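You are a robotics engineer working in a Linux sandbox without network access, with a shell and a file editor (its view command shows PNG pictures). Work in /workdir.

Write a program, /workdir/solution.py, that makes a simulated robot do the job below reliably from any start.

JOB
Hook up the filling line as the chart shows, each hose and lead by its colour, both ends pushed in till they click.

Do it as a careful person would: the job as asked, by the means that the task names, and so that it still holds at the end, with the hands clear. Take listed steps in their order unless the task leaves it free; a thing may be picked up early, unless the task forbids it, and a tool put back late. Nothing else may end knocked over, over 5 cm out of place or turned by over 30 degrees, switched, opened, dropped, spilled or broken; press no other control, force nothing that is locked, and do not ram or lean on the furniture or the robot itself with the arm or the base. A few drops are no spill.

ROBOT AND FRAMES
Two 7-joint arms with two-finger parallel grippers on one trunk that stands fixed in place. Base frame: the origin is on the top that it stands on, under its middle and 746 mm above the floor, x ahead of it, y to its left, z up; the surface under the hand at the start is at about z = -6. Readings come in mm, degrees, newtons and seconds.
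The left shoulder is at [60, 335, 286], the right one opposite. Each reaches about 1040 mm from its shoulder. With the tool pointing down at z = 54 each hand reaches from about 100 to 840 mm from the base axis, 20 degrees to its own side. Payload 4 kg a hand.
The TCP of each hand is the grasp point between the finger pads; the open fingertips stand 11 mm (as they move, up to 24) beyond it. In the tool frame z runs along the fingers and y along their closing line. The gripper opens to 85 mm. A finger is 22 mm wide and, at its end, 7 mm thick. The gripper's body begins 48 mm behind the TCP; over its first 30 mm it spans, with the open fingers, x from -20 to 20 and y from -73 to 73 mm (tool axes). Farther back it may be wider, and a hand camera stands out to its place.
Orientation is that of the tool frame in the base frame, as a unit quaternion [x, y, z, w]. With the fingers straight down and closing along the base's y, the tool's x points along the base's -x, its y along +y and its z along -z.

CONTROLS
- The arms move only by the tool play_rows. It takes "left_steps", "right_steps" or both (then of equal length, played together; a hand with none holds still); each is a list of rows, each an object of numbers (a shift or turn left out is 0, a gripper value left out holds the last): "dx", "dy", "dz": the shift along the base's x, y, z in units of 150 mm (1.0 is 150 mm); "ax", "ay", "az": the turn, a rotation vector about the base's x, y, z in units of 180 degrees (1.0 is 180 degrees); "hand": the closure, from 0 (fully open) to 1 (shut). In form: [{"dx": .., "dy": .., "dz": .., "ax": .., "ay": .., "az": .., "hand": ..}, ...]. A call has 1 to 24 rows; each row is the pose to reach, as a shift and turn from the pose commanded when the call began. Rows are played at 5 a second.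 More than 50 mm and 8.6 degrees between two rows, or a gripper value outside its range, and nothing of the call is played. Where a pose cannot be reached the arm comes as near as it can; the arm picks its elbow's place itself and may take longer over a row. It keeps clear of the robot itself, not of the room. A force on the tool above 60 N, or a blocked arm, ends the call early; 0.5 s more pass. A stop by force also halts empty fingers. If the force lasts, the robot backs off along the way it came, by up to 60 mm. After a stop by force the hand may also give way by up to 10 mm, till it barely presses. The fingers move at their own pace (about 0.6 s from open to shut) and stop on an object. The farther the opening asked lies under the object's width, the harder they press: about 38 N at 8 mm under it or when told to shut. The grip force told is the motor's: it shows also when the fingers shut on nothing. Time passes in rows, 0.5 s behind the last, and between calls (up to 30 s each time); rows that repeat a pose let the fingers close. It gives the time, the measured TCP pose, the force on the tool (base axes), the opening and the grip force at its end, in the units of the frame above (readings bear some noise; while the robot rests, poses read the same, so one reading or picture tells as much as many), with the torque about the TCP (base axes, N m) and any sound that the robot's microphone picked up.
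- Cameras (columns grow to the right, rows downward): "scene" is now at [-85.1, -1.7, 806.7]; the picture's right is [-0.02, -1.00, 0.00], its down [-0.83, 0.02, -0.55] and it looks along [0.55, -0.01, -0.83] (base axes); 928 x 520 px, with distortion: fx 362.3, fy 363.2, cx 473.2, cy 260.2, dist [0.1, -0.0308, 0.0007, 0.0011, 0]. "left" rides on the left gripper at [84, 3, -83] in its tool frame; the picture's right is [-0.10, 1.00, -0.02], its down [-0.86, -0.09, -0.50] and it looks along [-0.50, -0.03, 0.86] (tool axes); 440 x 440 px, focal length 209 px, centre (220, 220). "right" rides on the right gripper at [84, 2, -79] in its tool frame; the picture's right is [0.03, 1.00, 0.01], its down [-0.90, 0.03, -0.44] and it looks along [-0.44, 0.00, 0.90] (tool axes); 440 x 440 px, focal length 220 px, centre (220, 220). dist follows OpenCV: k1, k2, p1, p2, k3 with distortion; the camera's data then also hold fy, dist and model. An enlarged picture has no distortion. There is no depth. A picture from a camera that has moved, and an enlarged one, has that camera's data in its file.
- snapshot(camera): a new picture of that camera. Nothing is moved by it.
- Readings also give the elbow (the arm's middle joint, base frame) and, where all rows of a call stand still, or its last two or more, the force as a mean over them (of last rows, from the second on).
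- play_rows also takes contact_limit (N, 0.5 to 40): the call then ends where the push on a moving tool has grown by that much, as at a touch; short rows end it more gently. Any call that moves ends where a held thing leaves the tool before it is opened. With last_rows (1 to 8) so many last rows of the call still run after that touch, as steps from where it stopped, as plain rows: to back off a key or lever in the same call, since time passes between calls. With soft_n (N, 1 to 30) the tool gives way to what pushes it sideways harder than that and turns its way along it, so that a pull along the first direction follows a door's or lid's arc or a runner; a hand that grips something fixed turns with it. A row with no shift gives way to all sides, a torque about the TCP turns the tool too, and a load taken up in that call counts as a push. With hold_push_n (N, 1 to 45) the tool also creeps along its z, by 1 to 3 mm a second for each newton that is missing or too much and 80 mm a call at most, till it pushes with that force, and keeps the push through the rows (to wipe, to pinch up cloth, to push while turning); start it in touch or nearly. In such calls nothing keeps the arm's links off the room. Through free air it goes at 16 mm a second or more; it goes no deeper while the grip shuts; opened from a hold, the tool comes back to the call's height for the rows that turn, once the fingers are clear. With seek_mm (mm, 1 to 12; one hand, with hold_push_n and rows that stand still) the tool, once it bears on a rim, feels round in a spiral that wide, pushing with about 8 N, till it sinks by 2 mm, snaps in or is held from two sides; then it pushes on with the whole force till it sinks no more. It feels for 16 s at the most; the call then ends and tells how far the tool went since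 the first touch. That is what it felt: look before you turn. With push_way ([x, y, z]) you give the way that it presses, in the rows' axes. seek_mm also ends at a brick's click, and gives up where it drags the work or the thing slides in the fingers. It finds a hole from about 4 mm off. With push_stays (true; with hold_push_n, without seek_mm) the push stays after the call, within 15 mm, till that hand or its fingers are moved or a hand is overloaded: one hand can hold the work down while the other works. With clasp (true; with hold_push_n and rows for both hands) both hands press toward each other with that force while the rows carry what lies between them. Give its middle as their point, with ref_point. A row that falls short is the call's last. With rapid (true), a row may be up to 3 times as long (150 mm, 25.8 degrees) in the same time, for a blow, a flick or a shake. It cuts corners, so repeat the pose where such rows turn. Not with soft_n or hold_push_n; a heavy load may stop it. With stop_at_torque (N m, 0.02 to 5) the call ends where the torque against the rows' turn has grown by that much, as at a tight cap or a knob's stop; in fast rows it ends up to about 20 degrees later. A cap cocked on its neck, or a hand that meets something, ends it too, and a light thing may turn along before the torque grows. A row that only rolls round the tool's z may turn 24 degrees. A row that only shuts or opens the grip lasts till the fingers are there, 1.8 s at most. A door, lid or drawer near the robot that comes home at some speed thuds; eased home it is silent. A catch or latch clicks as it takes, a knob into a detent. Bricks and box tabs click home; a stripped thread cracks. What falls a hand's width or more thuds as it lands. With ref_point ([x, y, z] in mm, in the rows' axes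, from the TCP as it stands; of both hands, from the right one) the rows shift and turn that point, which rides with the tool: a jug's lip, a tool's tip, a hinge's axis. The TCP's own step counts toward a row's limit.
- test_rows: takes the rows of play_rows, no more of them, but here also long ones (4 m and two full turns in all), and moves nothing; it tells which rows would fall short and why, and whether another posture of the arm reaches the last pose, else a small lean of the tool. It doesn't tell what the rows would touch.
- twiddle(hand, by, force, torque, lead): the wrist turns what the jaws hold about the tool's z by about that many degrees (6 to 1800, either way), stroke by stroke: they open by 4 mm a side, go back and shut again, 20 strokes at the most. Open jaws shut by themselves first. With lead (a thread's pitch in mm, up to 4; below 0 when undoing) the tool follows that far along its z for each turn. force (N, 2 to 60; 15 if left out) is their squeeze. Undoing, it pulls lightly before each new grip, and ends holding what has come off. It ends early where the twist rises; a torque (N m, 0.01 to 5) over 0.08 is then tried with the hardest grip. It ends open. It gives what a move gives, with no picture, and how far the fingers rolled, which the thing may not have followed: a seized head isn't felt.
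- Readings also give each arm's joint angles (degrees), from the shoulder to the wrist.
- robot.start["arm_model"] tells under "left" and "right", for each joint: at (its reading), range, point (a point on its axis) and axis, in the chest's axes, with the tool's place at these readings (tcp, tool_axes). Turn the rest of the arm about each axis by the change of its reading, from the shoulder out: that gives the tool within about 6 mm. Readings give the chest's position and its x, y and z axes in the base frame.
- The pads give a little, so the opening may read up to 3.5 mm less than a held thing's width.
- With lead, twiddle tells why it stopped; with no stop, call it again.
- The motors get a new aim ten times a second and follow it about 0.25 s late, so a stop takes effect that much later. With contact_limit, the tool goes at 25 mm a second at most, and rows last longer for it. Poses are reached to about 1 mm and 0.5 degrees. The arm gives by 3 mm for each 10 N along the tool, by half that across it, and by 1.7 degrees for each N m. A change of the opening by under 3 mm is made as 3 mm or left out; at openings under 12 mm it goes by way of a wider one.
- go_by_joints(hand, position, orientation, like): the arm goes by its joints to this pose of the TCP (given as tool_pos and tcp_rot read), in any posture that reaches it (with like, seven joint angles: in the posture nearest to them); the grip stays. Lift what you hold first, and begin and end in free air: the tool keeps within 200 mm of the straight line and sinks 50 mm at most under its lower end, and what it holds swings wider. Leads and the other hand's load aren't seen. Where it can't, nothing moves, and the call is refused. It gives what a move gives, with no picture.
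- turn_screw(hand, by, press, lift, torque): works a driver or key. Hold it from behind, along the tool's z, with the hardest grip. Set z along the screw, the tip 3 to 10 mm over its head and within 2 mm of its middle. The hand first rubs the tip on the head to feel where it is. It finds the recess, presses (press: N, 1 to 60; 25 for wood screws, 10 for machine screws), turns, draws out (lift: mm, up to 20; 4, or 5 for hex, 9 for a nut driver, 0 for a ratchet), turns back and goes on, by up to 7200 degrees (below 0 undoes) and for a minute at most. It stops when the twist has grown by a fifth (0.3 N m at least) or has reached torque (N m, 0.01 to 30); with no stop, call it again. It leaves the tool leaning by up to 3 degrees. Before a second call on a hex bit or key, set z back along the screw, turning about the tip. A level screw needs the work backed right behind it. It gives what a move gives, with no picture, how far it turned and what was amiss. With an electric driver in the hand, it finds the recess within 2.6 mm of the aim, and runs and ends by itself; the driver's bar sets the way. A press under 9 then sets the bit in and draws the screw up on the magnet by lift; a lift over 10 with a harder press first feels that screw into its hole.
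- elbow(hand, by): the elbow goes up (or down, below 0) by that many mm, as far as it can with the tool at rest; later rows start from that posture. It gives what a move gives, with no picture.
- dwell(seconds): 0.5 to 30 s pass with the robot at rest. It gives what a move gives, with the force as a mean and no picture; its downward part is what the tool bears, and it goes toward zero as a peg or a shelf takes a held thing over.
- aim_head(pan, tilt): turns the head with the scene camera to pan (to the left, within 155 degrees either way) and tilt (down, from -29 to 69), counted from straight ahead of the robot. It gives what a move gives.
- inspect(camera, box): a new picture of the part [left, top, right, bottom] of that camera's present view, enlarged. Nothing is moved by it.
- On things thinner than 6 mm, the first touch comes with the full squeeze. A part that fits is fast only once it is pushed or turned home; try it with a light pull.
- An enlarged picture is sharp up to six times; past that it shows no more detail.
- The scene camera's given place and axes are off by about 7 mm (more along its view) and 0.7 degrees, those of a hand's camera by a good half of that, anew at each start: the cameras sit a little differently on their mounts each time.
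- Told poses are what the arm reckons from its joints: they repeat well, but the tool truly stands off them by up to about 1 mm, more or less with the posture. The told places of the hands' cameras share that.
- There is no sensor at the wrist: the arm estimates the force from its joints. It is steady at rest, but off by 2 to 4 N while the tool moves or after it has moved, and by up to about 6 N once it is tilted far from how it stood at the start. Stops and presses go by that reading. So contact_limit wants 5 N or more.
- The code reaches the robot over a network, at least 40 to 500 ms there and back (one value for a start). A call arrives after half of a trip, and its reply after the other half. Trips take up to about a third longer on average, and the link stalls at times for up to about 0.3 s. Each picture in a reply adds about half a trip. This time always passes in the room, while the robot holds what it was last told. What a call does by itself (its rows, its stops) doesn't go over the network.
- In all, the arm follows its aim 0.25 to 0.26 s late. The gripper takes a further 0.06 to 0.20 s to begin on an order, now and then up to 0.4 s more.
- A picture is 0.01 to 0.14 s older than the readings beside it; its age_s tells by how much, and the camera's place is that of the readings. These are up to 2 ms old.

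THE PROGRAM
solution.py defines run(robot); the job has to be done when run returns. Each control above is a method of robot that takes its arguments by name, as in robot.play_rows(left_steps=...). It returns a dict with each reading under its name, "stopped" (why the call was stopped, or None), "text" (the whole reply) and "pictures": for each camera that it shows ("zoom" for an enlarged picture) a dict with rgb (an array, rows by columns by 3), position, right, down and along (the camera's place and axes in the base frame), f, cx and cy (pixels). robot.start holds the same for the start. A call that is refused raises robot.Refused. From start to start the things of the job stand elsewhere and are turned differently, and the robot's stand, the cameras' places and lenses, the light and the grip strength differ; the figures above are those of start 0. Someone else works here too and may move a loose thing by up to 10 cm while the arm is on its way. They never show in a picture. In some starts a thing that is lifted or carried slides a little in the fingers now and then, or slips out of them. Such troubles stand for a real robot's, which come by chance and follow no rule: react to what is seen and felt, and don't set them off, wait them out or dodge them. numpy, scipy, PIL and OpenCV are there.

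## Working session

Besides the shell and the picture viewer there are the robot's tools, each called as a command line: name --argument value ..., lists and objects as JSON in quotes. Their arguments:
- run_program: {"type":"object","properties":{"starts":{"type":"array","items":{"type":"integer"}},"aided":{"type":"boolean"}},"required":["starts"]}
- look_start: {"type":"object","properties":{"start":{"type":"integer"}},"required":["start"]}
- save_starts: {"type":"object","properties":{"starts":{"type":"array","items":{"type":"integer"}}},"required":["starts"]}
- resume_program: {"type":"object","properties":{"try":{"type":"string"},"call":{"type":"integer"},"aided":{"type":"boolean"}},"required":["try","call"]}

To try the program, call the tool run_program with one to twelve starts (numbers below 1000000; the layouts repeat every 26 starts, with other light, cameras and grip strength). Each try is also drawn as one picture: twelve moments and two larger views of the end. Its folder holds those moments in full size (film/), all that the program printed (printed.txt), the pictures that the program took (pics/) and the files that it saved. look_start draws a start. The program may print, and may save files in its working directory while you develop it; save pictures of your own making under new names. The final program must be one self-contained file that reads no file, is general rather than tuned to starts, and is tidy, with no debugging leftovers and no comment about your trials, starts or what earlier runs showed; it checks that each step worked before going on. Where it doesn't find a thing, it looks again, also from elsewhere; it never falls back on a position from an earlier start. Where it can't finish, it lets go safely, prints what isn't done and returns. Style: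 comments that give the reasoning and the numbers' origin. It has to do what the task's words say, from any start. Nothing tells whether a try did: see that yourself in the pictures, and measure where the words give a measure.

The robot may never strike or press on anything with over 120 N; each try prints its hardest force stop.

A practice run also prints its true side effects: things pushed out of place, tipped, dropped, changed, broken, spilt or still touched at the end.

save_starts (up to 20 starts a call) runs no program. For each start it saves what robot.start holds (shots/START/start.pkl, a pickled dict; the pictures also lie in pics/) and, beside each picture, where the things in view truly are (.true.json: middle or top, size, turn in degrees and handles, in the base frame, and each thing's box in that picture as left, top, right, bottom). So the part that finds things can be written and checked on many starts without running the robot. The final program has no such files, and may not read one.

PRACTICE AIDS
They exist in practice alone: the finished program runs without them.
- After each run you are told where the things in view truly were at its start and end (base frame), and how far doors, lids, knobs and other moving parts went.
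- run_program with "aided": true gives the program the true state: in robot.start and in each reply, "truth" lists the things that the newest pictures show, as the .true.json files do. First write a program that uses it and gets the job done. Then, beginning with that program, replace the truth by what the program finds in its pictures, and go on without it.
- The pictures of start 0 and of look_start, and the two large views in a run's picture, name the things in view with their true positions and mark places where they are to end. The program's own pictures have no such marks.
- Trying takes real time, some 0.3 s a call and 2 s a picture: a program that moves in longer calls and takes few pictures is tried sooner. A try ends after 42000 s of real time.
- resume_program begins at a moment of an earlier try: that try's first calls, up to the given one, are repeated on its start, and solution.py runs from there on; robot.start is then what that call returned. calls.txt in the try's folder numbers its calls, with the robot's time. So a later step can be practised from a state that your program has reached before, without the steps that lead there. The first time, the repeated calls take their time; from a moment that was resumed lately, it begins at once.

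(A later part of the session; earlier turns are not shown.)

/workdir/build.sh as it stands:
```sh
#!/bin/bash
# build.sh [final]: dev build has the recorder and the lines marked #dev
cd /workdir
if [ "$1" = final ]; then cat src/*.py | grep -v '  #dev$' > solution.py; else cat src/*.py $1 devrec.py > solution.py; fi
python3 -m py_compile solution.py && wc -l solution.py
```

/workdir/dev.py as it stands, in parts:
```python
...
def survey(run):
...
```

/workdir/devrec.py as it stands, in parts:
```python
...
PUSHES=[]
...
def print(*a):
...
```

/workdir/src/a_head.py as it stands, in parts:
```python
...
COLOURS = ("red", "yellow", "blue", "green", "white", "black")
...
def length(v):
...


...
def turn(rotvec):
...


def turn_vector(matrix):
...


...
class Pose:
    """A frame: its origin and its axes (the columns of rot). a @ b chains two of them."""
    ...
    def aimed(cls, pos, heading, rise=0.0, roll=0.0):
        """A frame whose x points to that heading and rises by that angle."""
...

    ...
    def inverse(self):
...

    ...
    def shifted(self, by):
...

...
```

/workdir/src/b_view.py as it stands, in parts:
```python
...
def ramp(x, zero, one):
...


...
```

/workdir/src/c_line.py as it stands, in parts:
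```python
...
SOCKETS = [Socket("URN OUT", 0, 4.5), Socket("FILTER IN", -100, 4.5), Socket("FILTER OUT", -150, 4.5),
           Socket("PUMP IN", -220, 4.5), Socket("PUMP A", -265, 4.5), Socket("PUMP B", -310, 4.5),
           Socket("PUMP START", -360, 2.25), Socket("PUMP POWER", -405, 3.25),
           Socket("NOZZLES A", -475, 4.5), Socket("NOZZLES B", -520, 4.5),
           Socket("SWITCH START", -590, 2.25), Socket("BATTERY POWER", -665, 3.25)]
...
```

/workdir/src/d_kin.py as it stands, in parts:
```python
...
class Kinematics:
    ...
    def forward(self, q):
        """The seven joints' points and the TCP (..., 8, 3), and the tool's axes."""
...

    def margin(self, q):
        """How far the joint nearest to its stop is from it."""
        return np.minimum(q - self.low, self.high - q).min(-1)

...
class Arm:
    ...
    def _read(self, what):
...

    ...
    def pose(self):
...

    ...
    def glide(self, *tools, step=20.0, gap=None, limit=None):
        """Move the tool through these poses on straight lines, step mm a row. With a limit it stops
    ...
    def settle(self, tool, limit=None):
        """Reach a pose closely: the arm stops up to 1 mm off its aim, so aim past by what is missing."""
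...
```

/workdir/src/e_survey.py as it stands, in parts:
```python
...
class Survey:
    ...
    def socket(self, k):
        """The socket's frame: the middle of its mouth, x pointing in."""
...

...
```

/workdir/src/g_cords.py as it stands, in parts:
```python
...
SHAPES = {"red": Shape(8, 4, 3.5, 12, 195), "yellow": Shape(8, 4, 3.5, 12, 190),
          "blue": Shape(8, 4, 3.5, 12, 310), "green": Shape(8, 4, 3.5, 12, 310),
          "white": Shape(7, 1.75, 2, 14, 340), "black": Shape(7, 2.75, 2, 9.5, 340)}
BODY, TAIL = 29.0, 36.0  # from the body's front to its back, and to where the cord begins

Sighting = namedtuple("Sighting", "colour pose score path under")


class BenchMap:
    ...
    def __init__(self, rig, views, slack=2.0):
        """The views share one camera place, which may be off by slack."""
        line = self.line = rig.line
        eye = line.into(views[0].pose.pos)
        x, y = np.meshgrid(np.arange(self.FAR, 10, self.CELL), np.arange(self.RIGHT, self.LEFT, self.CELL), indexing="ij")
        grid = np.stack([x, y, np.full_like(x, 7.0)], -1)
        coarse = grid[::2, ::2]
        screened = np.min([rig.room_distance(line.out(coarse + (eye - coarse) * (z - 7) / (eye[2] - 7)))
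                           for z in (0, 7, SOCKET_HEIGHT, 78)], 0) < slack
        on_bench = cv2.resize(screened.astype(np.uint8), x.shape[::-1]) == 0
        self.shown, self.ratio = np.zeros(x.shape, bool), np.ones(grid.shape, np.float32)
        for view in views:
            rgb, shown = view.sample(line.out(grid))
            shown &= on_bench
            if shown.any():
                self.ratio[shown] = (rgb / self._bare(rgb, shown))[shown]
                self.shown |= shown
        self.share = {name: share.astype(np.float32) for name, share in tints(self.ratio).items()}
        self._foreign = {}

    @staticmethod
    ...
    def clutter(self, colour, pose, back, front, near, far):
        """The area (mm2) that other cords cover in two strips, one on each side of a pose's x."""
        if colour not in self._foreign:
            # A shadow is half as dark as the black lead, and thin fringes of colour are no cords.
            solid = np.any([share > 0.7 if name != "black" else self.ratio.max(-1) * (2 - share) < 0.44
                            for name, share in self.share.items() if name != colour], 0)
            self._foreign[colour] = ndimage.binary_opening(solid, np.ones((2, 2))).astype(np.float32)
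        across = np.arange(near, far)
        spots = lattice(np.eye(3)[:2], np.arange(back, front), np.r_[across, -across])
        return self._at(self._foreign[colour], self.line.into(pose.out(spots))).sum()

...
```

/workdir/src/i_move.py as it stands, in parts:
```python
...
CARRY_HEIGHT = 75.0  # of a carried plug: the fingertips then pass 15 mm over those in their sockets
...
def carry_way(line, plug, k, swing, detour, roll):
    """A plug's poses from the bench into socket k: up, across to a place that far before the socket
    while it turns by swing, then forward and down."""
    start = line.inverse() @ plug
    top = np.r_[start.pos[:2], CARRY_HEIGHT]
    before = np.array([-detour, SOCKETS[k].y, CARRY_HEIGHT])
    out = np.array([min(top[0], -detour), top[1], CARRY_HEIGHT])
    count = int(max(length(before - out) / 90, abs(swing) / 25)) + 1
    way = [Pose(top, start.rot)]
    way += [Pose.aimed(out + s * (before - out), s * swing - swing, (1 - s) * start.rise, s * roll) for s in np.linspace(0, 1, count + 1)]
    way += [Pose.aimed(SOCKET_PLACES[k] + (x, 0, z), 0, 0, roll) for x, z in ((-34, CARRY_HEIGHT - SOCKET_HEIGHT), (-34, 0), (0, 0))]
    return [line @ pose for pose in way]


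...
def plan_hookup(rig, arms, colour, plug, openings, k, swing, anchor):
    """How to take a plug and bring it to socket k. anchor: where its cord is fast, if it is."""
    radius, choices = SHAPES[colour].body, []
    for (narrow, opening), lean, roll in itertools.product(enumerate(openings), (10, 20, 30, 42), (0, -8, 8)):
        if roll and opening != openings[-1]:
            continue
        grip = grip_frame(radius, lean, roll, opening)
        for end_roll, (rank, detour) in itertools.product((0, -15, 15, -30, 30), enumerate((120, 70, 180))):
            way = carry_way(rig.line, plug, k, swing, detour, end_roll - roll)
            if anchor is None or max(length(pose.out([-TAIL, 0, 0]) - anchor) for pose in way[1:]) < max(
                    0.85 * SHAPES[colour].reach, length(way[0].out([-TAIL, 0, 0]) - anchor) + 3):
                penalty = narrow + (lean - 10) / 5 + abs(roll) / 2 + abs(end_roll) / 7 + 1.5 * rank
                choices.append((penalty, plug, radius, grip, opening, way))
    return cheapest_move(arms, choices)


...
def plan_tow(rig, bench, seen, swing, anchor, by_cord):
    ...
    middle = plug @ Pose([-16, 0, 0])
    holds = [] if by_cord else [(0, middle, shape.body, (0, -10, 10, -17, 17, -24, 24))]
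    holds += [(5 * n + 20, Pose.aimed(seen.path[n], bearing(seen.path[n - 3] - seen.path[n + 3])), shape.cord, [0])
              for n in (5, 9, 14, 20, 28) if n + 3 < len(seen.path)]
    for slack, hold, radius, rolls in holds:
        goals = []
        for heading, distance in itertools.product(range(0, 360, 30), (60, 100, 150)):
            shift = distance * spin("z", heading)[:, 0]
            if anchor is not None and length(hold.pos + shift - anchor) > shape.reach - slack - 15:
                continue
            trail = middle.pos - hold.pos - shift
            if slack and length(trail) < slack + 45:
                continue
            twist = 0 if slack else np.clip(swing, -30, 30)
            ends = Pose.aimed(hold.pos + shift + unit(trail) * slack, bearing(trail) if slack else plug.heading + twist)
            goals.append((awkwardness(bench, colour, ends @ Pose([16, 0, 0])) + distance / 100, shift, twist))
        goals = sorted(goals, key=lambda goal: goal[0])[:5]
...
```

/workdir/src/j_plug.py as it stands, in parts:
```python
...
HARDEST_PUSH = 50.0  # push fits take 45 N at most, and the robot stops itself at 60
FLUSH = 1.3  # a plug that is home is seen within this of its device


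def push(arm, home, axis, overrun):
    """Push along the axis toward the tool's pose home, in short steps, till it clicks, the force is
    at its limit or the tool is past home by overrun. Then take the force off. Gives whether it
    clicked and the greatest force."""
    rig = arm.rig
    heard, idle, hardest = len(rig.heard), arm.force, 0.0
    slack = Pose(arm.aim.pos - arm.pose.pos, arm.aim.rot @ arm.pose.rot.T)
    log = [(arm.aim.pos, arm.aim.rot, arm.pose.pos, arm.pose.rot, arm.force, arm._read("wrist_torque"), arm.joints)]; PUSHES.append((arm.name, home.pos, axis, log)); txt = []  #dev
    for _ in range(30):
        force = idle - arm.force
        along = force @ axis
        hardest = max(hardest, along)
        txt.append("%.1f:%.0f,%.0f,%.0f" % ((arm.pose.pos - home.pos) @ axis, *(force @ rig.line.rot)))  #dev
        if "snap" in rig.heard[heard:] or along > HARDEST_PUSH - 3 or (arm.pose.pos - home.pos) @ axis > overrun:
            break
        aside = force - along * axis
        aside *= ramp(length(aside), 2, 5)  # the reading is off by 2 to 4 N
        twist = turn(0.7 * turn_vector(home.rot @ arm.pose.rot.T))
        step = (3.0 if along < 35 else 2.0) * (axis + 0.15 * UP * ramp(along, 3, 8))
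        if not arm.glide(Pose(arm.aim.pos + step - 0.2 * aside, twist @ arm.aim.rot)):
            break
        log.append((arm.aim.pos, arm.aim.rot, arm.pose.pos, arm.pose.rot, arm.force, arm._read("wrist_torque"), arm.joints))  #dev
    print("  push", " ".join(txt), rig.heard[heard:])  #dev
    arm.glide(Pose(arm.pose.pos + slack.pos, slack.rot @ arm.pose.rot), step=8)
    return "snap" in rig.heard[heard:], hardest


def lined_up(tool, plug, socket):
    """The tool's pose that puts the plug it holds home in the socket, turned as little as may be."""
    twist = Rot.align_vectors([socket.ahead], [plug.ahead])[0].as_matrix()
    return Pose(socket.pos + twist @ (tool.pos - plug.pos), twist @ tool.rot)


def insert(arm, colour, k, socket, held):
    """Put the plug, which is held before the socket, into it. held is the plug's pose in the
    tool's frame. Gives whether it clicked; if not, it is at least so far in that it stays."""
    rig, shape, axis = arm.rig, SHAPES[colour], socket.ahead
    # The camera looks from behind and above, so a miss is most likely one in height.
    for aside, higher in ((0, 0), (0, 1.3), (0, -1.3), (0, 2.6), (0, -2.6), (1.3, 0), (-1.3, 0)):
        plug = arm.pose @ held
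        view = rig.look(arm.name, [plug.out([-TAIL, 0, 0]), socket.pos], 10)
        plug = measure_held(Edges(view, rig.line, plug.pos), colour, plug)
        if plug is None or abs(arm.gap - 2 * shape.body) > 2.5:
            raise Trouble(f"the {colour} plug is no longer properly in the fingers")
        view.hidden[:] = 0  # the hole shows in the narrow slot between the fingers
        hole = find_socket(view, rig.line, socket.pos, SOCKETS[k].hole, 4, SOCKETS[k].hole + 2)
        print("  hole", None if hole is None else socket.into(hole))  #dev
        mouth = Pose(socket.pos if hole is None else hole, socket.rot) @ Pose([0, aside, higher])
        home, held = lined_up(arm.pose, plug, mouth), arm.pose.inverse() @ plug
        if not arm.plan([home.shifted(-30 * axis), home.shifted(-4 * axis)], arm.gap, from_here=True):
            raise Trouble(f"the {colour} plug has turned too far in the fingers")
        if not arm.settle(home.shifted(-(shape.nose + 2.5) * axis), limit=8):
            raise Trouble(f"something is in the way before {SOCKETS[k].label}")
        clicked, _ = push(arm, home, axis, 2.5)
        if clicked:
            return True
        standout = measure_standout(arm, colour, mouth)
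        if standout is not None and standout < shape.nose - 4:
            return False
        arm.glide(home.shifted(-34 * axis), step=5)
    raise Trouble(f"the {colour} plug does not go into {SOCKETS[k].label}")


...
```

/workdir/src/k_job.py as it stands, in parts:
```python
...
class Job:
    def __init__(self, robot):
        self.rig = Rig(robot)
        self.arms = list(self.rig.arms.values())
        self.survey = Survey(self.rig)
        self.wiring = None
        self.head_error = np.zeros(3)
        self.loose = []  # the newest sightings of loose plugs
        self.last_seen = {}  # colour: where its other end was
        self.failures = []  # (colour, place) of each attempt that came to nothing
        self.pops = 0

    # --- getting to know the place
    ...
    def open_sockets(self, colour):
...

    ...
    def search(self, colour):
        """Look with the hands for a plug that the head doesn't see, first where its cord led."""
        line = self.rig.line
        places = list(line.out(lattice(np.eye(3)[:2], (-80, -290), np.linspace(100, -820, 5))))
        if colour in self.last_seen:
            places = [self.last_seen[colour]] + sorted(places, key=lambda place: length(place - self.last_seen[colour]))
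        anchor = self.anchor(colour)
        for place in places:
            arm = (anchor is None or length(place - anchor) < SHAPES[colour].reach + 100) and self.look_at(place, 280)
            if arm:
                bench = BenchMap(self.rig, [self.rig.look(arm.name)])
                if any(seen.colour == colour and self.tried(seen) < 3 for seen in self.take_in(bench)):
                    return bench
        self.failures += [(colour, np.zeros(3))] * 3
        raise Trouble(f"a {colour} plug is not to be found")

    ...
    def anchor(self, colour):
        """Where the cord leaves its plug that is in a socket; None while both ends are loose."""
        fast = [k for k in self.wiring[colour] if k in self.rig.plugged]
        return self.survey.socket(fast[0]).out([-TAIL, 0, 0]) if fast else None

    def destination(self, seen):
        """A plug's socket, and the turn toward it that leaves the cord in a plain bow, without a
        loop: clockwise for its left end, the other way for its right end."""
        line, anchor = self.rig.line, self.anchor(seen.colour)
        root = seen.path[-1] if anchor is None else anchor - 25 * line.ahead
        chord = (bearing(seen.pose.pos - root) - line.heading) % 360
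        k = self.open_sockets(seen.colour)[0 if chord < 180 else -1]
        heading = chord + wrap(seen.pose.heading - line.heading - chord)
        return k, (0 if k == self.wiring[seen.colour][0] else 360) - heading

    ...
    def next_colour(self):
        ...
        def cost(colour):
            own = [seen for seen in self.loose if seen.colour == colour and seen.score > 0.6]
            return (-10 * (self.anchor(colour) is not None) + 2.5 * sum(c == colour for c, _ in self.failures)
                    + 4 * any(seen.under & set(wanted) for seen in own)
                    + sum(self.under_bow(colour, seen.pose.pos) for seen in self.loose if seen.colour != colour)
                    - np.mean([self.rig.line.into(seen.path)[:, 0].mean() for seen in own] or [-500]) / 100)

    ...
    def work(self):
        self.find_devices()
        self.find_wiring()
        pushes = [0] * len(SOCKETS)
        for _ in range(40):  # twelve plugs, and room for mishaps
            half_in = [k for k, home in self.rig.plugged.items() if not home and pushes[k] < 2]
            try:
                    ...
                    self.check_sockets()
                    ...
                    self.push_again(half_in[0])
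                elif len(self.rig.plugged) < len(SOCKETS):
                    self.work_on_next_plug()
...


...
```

View /workdir/v/a.png

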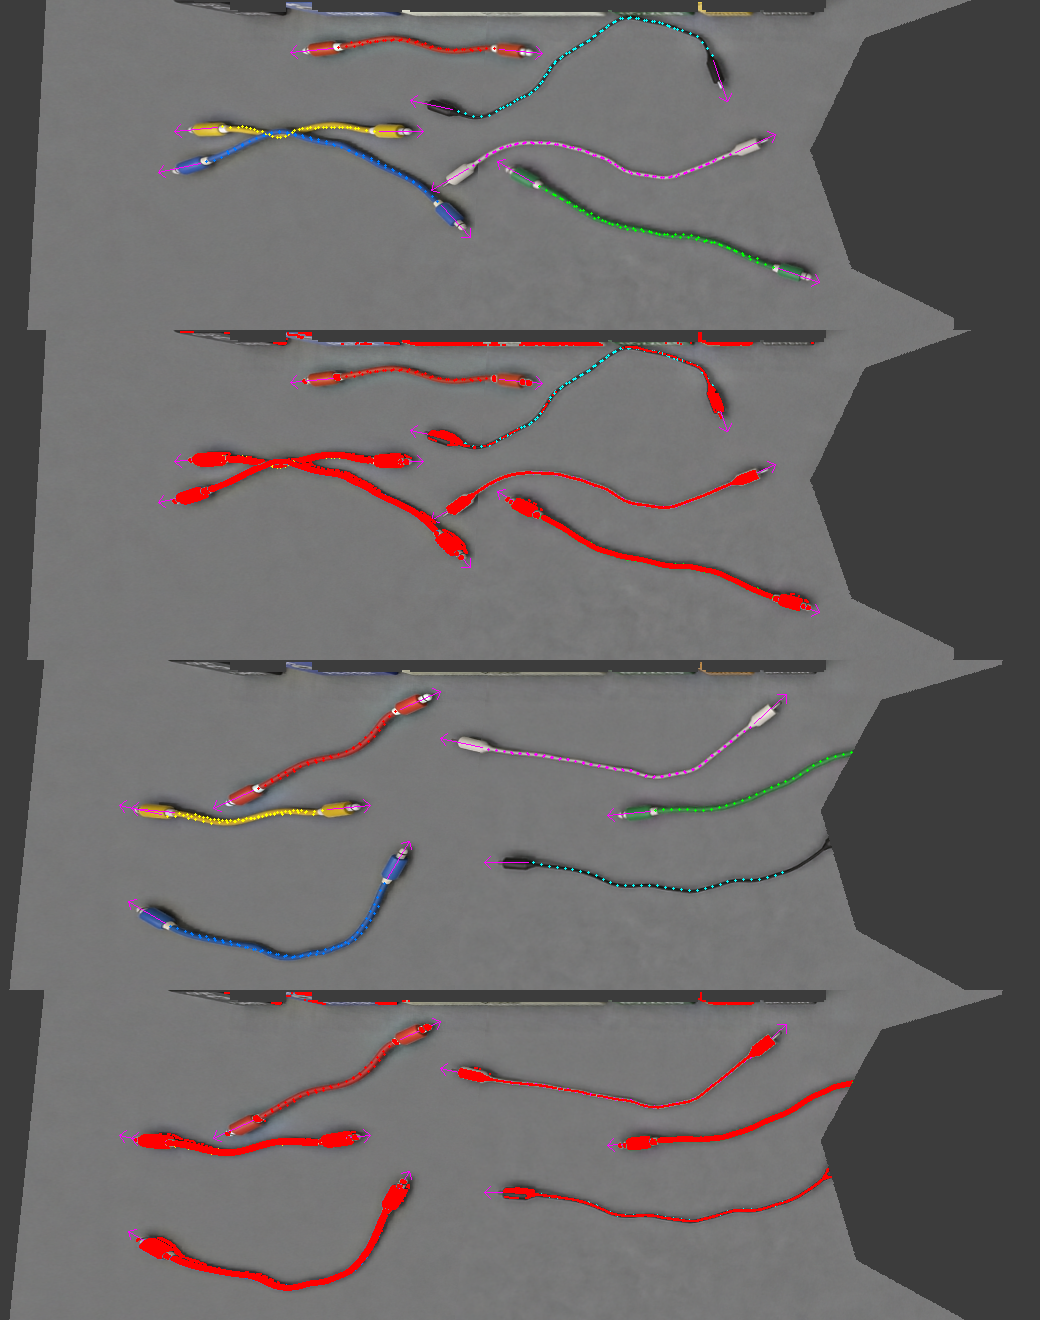

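```bash
cd /workdir && python3 - <<'E'
import re
def sub(f,a,b,c=1):
    s=open(f).read();assert a in s,(f,a);open(f,'w').write(s.replace(a,b,c))
sub('src/g_cords.py','''        if colour not in self._foreign:
            # A shadow is half as dark as the black lead, and thin fringes of colour are no cords.
            solid = np.any([share > 0.7 if name != "black" else self.ratio.max(-1) * (2 - share) < 0.44
                            for name, share in self.share.items() if name != colour], 0)
            self._foreign[colour] = ndimage.binary_opening(solid, np.ones((2, 2))).astype(np.float32)
''','''        if colour not in self._foreign:
            self._foreign[colour] = np.any([cord for name, cord in self.cords.items() if name != colour], 0).astype(np.float32)
''')
sub('src/g_cords.py','''        self._foreign = {}
''','''        self.cords = {name: ndimage.binary_opening(share > 0.7, np.ones((2, 2))) for name, share in self.share.items()}
        # Within 7 mm of a cord its shadow is as dark as the black lead; only the lead runs on from there.
        shaded = ndimage.distance_transform_edt(~np.any([self.cords[name] for name in COLOURS[:5]], 0)) < 7 / self.CELL
        self.cords["black"] = ndimage.binary_dilation(self.cords["black"] & ~shaded, iterations=7, mask=self.cords["black"])
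        self._foreign = {}
''')
sub('src/i_move.py','''    """A plug's poses from the bench into socket k: up, across to a place that far before the socket
    while it turns by swing, then forward and down."""
    start = line.inverse() @ plug
    top = np.r_[start.pos[:2], CARRY_HEIGHT]
    before = np.array([-detour, SOCKETS[k].y, CARRY_HEIGHT])
    out = np.array([min(top[0], -detour), top[1], CARRY_HEIGHT])
    count = int(max(length(before - out) / 90, abs(swing) / 25)) + 1
    way = [Pose(top, start.rot)]
    way += [Pose.aimed(out + s * (before - out), s * swing - swing, (1 - s) * start.rise, s * roll) for s in np.linspace(0, 1, count + 1)]
''','''    """A plug's poses from the bench into socket k: up, across to a place that far before the socket
    while it turns by swing, then forward and down. It turns about its cord, so as not to pull on it."""
    start = line.inverse() @ plug
    way = [Pose([*start.pos[:2], CARRY_HEIGHT], start.rot)]
    first, last = start.out(KNEE), KNEE + (-detour, SOCKETS[k].y, 0)
    for s in np.linspace(0, 1, int(max(length(last - first) / 70, abs(swing) / 25)) + 2):
        knee = Pose.aimed(last + (first - last) * (1 - s) ** 1.5, s * swing - swing, (1 - s) * start.rise, s * roll)
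        x, y, _ = knee.out(-KNEE)
        way.append(Pose([min(x, -detour), y, CARRY_HEIGHT], knee.rot))
''')
sub('src/i_move.py','''            if anchor is None or max(length(pose.out([-TAIL, 0, 0]) - anchor) for pose in way[1:]) < max(
                    0.85 * SHAPES[colour].reach, length(way[0].out([-TAIL, 0, 0]) - anchor) + 3):
''','''            spans = [0 if anchor is None else length(pose.out(KNEE) - anchor) for pose in way]
            if max(spans) < max(0.92 * SHAPES[colour].reach - 40, spans[0] + 3):
''')
sub('src/g_cords.py','''
Sighting =''','''KNEE = np.array([-TAIL - 20, 0, 0])  # a cord runs straight for about 20 mm before it bends

Sighting =''')
sub('src/k_job.py','''        """Where the cord leaves its plug that is in a socket; None while both ends are loose."""''','''        """Where the cord bends off behind its plug that is in a socket; None while both ends are loose."""''')
sub('src/k_job.py','self.survey.socket(fast[0]).out([-TAIL, 0, 0])','self.survey.socket(fast[0]).out(KNEE)')
sub('src/k_job.py','else anchor - 25 * line.ahead','else anchor')
sub('src/i_move.py','shape.reach - slack - 15','shape.reach - slack - 25')
sub('src/d_kin.py','''    def margin(self, q):''','''    def jacobian(self, q):
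        """How the TCP shifts (m) and turns (rad) for a radian of each joint: (..., 7, 6)."""
        points, rot = self.forward(np.asarray(q)[..., None, :] + np.vstack([np.zeros(7), np.eye(7) * 1e-3]))
        twist = rot[..., 1:, :, :] @ np.swapaxes(rot[..., :1, :, :], -1, -2)
        shift = (points[..., 1:, 7, :] - points[..., :1, 7, :]) / 1000
        return np.concatenate([shift, twist[..., [2, 0, 1], [1, 2, 0]]], -1) / np.radians(1e-3)

    def margin(self, q):''')
s=open('src/j_plug.py').read()
a=s.index('def push(');b=s.index('def lined_up')
s=s[:a]+'''def approach(arm, home, axis, distance):
    """Come along the axis to that distance from the tool's pose home. Friction in the joints leaves
    the tool up to 1 mm off its aim, by the way it moves, so the aim is mended while moving forward."""
    lack, twist = np.zeros(3), np.eye(3)
    for more in (9, 5, 2.5, 0):
        goal = home.shifted(-(distance + more) * axis)
        if not arm.glide(Pose(goal.pos + lack, twist @ goal.rot), limit=8):
            return False
        lack = lack + 0.8 * (goal.pos - arm.pose.pos)
        twist = turn(0.7 * turn_vector(goal.rot @ arm.pose.rot.T)) @ twist
    return True


def push(arm, home, axis, overrun, mouth=np.inf):
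    """Push along the axis toward the tool's pose home, in short steps, till it clicks, the force is
    at its limit, the tool is past home by overrun or it is held up that far before home as the
    socket's mouth is. Then take the force off. Gives whether it clicked and the greatest force."""
    rig = arm.rig
    heard, idle, hardest = len(rig.heard), arm.force, 0.0
    slack = Pose(arm.aim.pos - arm.pose.pos, arm.aim.rot @ arm.pose.rot.T)
    # The joints give under load, and so the aim has to lead off the axis for the push to be straight.
    jacobian = arm.kin.jacobian(arm.joints)
    give = (jacobian.T * JOINT_GIVE @ jacobian)[:, :3] * np.repeat([1000, np.degrees(1)], 3)[:, None]
    log = [(arm.aim.pos, arm.aim.rot, arm.pose.pos, arm.pose.rot, arm.force, arm._read("wrist_torque"), arm.joints)]; PUSHES.append((arm.name, home.pos, axis, log)); txt = []  #dev
    for _ in range(30):
        force, depth = idle - arm.force, (arm.pose.pos - home.pos) @ axis
        along = force @ axis
        hardest = max(hardest, along)
        txt.append("%.1f:%.0f,%.0f,%.0f" % (depth, *(force @ rig.line.rot)) + "!" * ("snap" in rig.heard[heard:]))  #dev
        if "snap" in rig.heard[heard:] and len(PUSHES) > TEST_PUSHES or along > (HARDEST_PUSH - 3 if depth > -mouth else 13) or depth > overrun + 6 * (len(PUSHES) <= TEST_PUSHES):
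            break
        aside = force - along * axis
        aside *= ramp(length(aside), 1.5, 5)  # the reading is off by 2 to 4 N
        loaded = ramp(along, 1, 6)
        step = 3 * ((1 - loaded) * np.r_[axis, 0, 0, 0] + loaded * give @ axis / (axis @ give[:3] @ axis)) - 0.5 * give @ aside
        twist = turn(step[3:] + 0.5 * turn_vector(home.rot @ arm.pose.rot.T))
        if not arm.glide(Pose(arm.aim.pos + step[:3], twist @ arm.aim.rot)):
            break
        log.append((arm.aim.pos, arm.aim.rot, arm.pose.pos, arm.pose.rot, arm.force, arm._read("wrist_torque"), arm.joints))  #dev
    print("  push", ((log[0][2] - home.pos) @ rig.line.rot)[1:].round(1), " ".join(txt), ((arm.pose.pos - home.pos) @ rig.line.rot)[1:].round(1))  #dev
    arm.glide(Pose(arm.pose.pos + slack.pos, slack.rot @ arm.pose.rot), step=8)
    return "snap" in rig.heard[heard:], hardest


'''+s[b:]
s=s.replace('''        if not arm.settle(home.shifted(-(shape.nose + 2.5) * axis), limit=8):''','''        if not approach(arm, home, axis, shape.nose + 3):''')
s=s.replace('push(arm, home, axis, 2.5)','push(arm, home, axis, 2.5, shape.nose - 0.8)')
s=s.replace('''Pose([0, aside, higher])''','''Pose([0, aside, higher + 1.0])''')
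s=s.replace('''FLUSH = 1.3''','''TEST_PUSHES = 4  #dev
JOINT_GIVE = np.array([1.05, 0.4, 1.1, 1.25, 3.2, 2.5, 2.5]) / 1000  # radians for each N m, as the joints read under load
FLUSH = 1.3''')
open('src/j_plug.py','w').write(s)
sub('src/k_job.py','''        self.pops = 0
''','''        self.lost = {colour: 0 for colour in COLOURS}  # how often a search for it found nothing
        self.pops = 0
''')
sub('src/k_job.py','''        self.failures += [(colour, np.zeros(3))] * 3
''','''        self.lost[colour] += 1
''')
sub('src/k_job.py','''2.5 * sum(c == colour for c, _ in self.failures)''','''2.5 * sum(c == colour for c, _ in self.failures) + 15 * self.lost[colour]''')
sub('src/k_job.py','''                elif len(self.rig.plugged) < len(SOCKETS):''','''                elif any(self.open_sockets(colour) and self.lost[colour] < 2 for colour in COLOURS):''')
E
./build.sh; python3 t10.py
```

```text
1767 solution.py
10 6 [red1 [-120. -123.] 2 tow8] [red0 [-43. 134.] 2 tow3.5] yelL7 yelL9 bluL6 [blu4 [-153.  128.] 2 tow3.5] greR7 greR3 whiR4 [whi6 [ -92. -194.] 0 tow2] blaR3 blaL6
24 3 redR4 redL4 yelL4 yelL4 bluR4 bluL6 greL4 whiR3 whiL5 blaR5 blaL3
0 5 redR12 redR17 yelL10 yelL12 bluL5 bluL12 greR6 greR3 whiR4 whiR4 blaR3 [bla11 [ -94. -582.] 2 tow7]
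1 5 redR7 redR4 yelR5 yelL4 bluL4 bluR6 greL7 whiR11 whiL3 blaR7 blaL5
11 6 [red0 [-136.   47.] 0 tow3.5] redL5 yelL4 yelL7 bluL8 bluR4 [gre5 [-259. -399.] 2 tow8] greR5 whiR6 [whi10 [ -70. -788.] 0 tow2] blaR5 blaL4
12 4 [red0 [-175.   38.] 0 tow3.5] redL4 yelL4 yelL4 bluL6 bluR4 greR7 whiL5 whiR12 blaR12 blaL3
13 2 redR4 redL4 yelR5 yelL4 bluR4 bluL5 greL4 whiR4 whiL4 blaL3
14 4 redL7 redL15 yelL5 yelL10 bluL5 bluL9 greR6 greR4 [whi6 [-128. -345.] 0 tow2] blaR3
17 3 redR4 redL4 yelL4 yelR4 bluL5 bluR7 greR6 greR6 whiR6 [whi6 [ -38. -197.] 2 tow7] blaL3 [bla11 [ -41. -719.] 2 tow7]
21 4 redR8 [red1 [ -43. -270.] 2 tow8] yelR6 yelR4 bluR8 bluL4 greL4 [gre9 [-303. -633.] 2 tow8] whiR4 whiL3 blaR4 blaL3
22 4 redR9 [red1 [ -70. -298.] 0 tow3.5] yelR4 yelL4 bluR5 bluR8 greL6 greL9 whiL5 whiL3 blaR6 blaL4
25 4 redR4 redR3 yelR4 yelR4 bluL4 bluR4 greL8 greR5 whiR6 whiL9 [whi6 [-442. -604.] 2 tow7] blaL3
4 4 redL12 redL14 [yel3 [-175. -119.] 2 tow8] yelL12 bluL5 [blu4 [-305.  138.] 0 tow3.5] greR3 [whi6 [ -94. -256.] 0 tow2] whiR4 blaR3
5 3 redR4 redL4 yelR4 yelR3 bluR8 bluL4 greL4 whiR12 whiL4 blaR6 blaL4
```

run_program --starts '[24,13,5,1]'

```text
start 24: the program ran to its end; ended at 877 s after 596 calls; force stops 0; side effects: none; picture: runs/018_start24/film.png
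truly, at the start (base frame, mm): red hose middle [416.0, 100.0, -3.0]; red coupler middle [446.0, 216.0, 0.0], turned 164.0 degrees; red coupler middle [390.0, -17.0, 0.0], turned 166.0 degrees; yellow hose middle [308.0, 76.0, -3.0]; yellow coupler middle [308.0, 191.0, 0.0], turned 179.0 degrees; yellow coupler middle [322.0, -38.0, 0.0], turned -169.0 degrees; blue hose middle [225.0, 66.0, -4.0]; blue coupler middle [233.0, 245.0, 0.0], turned -12.0 degrees; blue coupler middle [258.0, -109.0, 0.0], turned -163.0 degrees; green hose middle [208.0, -293.0, -4.0]; green coupler middle [207.0, -113.0, 0.0], turned -177.0 degrees; white lead middle [395.0, -379.0, -4.0]; white plug middle [311.0, -219.0, -1.0], turned 51.0 degrees; white plug middle [455.0, -554.0, -1.0], turned -137.0 degrees; black lead middle [388.0, -349.0, -5.0]; black plug middle [463.0, -153.0, -1.0], turned -27.0 degrees
truly, at the end (base frame, mm): red hose middle [428.0, 114.0, 34.0]; red coupler middle [492.0, 167.0, 38.0], turned 158.0 degrees; red coupler middle [493.0, 67.0, 38.0], turned -89.0 degrees; yellow hose middle [430.0, -14.0, 31.0]; yellow coupler middle [494.0, 17.0, 38.0], turned -91.0 degrees; yellow coupler middle [495.0, -53.0, 38.0], turned -94.0 degrees; blue hose middle [415.0, -210.0, 25.0]; blue coupler middle [494.0, -98.0, 38.0], turned 89.0 degrees; blue coupler middle [497.0, -308.0, 38.0], turned 95.0 degrees; green hose middle [414.0, -245.0, 28.0]; green coupler middle [495.0, -144.0, 38.0], turned 81.0 degrees; green coupler middle [498.0, -353.0, 38.0], turned 90.0 degrees; white lead middle [412.0, -313.0, 17.0]; white plug middle [497.0, -193.0, 38.0], turned -89.0 degrees; white plug middle [500.0, -423.0, 38.0], turned -91.0 degrees; black lead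 middle [409.0, -366.0, 17.0]
All twelve ends are home as the chart shows.
wall 1013 {'play_rows': [340, 697.9], 'go_by_joints': [134, 200.4], 'aim_head': [1, 0.9], 'snapshot': [18, 8.9], 'inspect': [103, 65.3]}

start 13: the program ran to its end; ended at 903 s after 599 calls; force stops 0; side effects: none; picture: runs/018_start13/film.png
truly, at the start (base frame, mm): red hose middle [423.0, 78.0, -5.0]; red coupler middle [447.0, 195.0, -1.0], turned -6.0 degrees; red coupler middle [390.0, -38.0, -1.0], turned -18.0 degrees; yellow hose middle [396.0, 198.0, -5.0]; yellow coupler middle [447.0, 301.0, -1.0], turned 153.0 degrees; yellow coupler middle [345.0, 95.0, -1.0], turned -25.0 degrees; blue hose middle [180.0, 107.0, -5.0]; blue coupler middle [201.0, 281.0, -1.0], turned -21.0 degrees; blue coupler middle [237.0, -53.0, -1.0], turned -145.0 degrees; green hose middle [154.0, -352.0, -5.0]; green coupler middle [194.0, -176.0, -1.0], turned -2.0 degrees; white lead middle [372.0, -339.0, -6.0]; white plug middle [364.0, -148.0, -2.0], turned -174.0 degrees; white plug middle [405.0, -522.0, -3.0], turned 27.0 degrees; black lead middle [337.0, -401.0, -4.0]; black plug middle [399.0, -204.0, -2.0], turned -20.0 degrees
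truly, at the end (base frame, mm): red hose middle [426.0, 121.0, 33.0]; red coupler middle [491.0, 174.0, 37.0], turned -160.0 degrees; red coupler middle [489.0, 74.0, 37.0], turned -85.0 degrees; yellow hose middle [423.0, -1.0, 31.0]; yellow coupler middle [487.0, 24.0, 37.0], turned 81.0 degrees; yellow coupler middle [485.0, -46.0, 36.0], turned -94.0 degrees; blue hose middle [398.0, -202.0, 23.0]; blue coupler middle [483.0, -92.0, 36.0], turned -88.0 degrees; blue coupler middle [478.0, -301.0, 36.0], turned -94.0 degrees; green hose middle [398.0, -234.0, 28.0]; green coupler middle [483.0, -136.0, 36.0], turned 58.0 degrees; green coupler middle [477.0, -346.0, 37.0], turned 88.0 degrees; white lead middle [375.0, -323.0, 6.0]; white plug middle [363.0, -141.0, -2.0], turned -9.0 degrees; white plug middle [475.0, -416.0, 37.0], turned 88.0 degrees; black lead middle [396.0, -365.0, 14.0]
Trying again, since no hand can get at the white plug.
Trying again, since a white plug is not to be found.
Trying again, since a white plug is not to be found.
Not done: PUMP START.
wall 1025 {'play_rows': [315, 655.7], 'go_by_joints': [148, 239.9], 'aim_head': [1, 0.6], 'snapshot': [32, 14.4], 'inspect': [103, 65.1]}

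start 5: the program ran to its end; ended at 1066 s after 687 calls; force stops 0; side effects: none; picture: runs/018_start5/film.png
truly, at the start (base frame, mm): red hose middle [442.0, 214.0, 0.0]; red coupler middle [514.0, 310.0, 3.0], turned 139.0 degrees; red coupler middle [381.0, 111.0, 3.0], turned -30.0 degrees; yellow hose middle [299.0, 149.0, 4.0]; yellow coupler middle [363.0, 242.0, 3.0], turned -51.0 degrees; yellow coupler middle [252.0, 44.0, 3.0], turned 169.0 degrees; blue hose middle [294.0, 167.0, -1.0]; blue coupler middle [247.0, 341.0, 3.0], turned 18.0 degrees; blue coupler middle [343.0, -6.0, 3.0], turned 16.0 degrees; green hose middle [196.0, -286.0, -1.0]; green coupler middle [195.0, -107.0, 3.0], turned 176.0 degrees; green coupler middle [231.0, -462.0, 3.0], turned -161.0 degrees; white lead middle [437.0, -243.0, -2.0]; white plug middle [412.0, -53.0, 2.0], turned 2.0 degrees; white plug middle [411.0, -435.0, 2.0], turned 157.0 degrees; black lead middle [347.0, -289.0, -2.0]
truly, at the end (base frame, mm): red hose middle [436.0, 151.0, 36.0]; red coupler middle [505.0, 195.0, 41.0], turned -147.0 degrees; red coupler middle [496.0, 95.0, 41.0], turned -96.0 degrees; yellow hose middle [425.0, 26.0, 36.0]; yellow coupler middle [491.0, 46.0, 41.0], turned -92.0 degrees; yellow coupler middle [484.0, -24.0, 41.0], turned -92.0 degrees; blue hose middle [388.0, -171.0, 28.0]; blue coupler middle [480.0, -69.0, 41.0], turned -96.0 degrees; blue coupler middle [460.0, -278.0, 41.0], turned 82.0 degrees; green hose middle [384.0, -205.0, 31.0]; green coupler middle [476.0, -114.0, 41.0], turned 83.0 degrees; green coupler middle [456.0, -322.0, 41.0], turned -96.0 degrees; white lead middle [371.0, -278.0, 31.0]; white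 plug middle [471.0, -164.0, 41.0], turned -101.0 degrees; white plug middle [450.0, -392.0, 41.0], turned -97.0 degrees; black lead middle [365.0, -342.0, 17.0]
The left arm tries another way: it found no way there; nothing moved
The left arm tries another way: it found no way there; nothing moved
The left arm tries another way: it found no way there; nothing moved
All twelve ends are home as the chart shows.
wall 1232 {'play_rows': [380, 849.3], 'go_by_joints': [163, 243.2], 'aim_head': [1, 0.9], 'snapshot': [22, 11.9], 'inspect': [118, 78.9]}

start 1: the program ran to its end; ended at 1004 s after 615 calls; force stops 0; side effects: none; picture: runs/018_start1/film.png
truly, at the start (base frame, mm): red hose middle [303.0, 121.0, 0.0]; red coupler middle [258.0, 232.0, 4.0], turned -161.0 degrees; red coupler middle [362.0, 18.0, 4.0], turned 37.0 degrees; yellow hose middle [287.0, 128.0, 3.0]; yellow coupler middle [349.0, 225.0, 4.0], turned 149.0 degrees; yellow coupler middle [232.0, 27.0, 4.0], turned -29.0 degrees; blue hose middle [139.0, 83.0, 0.0]; blue coupler middle [161.0, 262.0, 4.0], turned 167.0 degrees; blue coupler middle [117.0, -96.0, 4.0], turned -6.0 degrees; green hose middle [216.0, -384.0, 0.0]; green coupler middle [201.0, -204.0, 4.0], turned -172.0 degrees; green coupler middle [206.0, -562.0, 4.0], turned 172.0 degrees; white lead middle [311.0, -321.0, -2.0]; white plug middle [324.0, -132.0, 2.0], turned -17.0 degrees; white plug middle [378.0, -496.0, 2.0], turned -147.0 degrees; black lead middle [277.0, -324.0, -2.0]
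truly, at the end (base frame, mm): red hose middle [354.0, 140.0, 38.0]; red coupler middle [418.0, 195.0, 42.0], turned 147.0 degrees; red coupler middle [418.0, 95.0, 41.0], turned 90.0 degrees; yellow hose middle [353.0, 14.0, 35.0]; yellow coupler middle [417.0, 45.0, 42.0], turned 93.0 degrees; yellow coupler middle [417.0, -25.0, 41.0], turned 90.0 degrees; blue hose middle [333.0, -180.0, 32.0]; blue coupler middle [416.0, -70.0, 42.0], turned -100.0 degrees; blue coupler middle [414.0, -280.0, 41.0], turned -108.0 degrees; green hose middle [333.0, -214.0, 29.0]; green coupler middle [416.0, -115.0, 41.0], turned 29.0 degrees; green coupler middle [414.0, -325.0, 41.0], turned -92.0 degrees; white lead middle [329.0, -283.0, 19.0]; white plug middle [416.0, -165.0, 41.0], turned -90.0 degrees; white plug middle [414.0, -395.0, 41.0], turned -92.0 degrees; black lead middle [324.0, -336.0, 20.0]
The left arm tries another way: it found no way there; nothing moved
The left arm tries another way: it found no way there; nothing moved
All twelve ends are home as the chart shows.
wall 1111 {'play_rows': [371, 776.8], 'go_by_joints': [124, 202.3], 'aim_head': [1, 1.1], 'snapshot': [16, 10.0], 'inspect': [101, 80.5]}
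```

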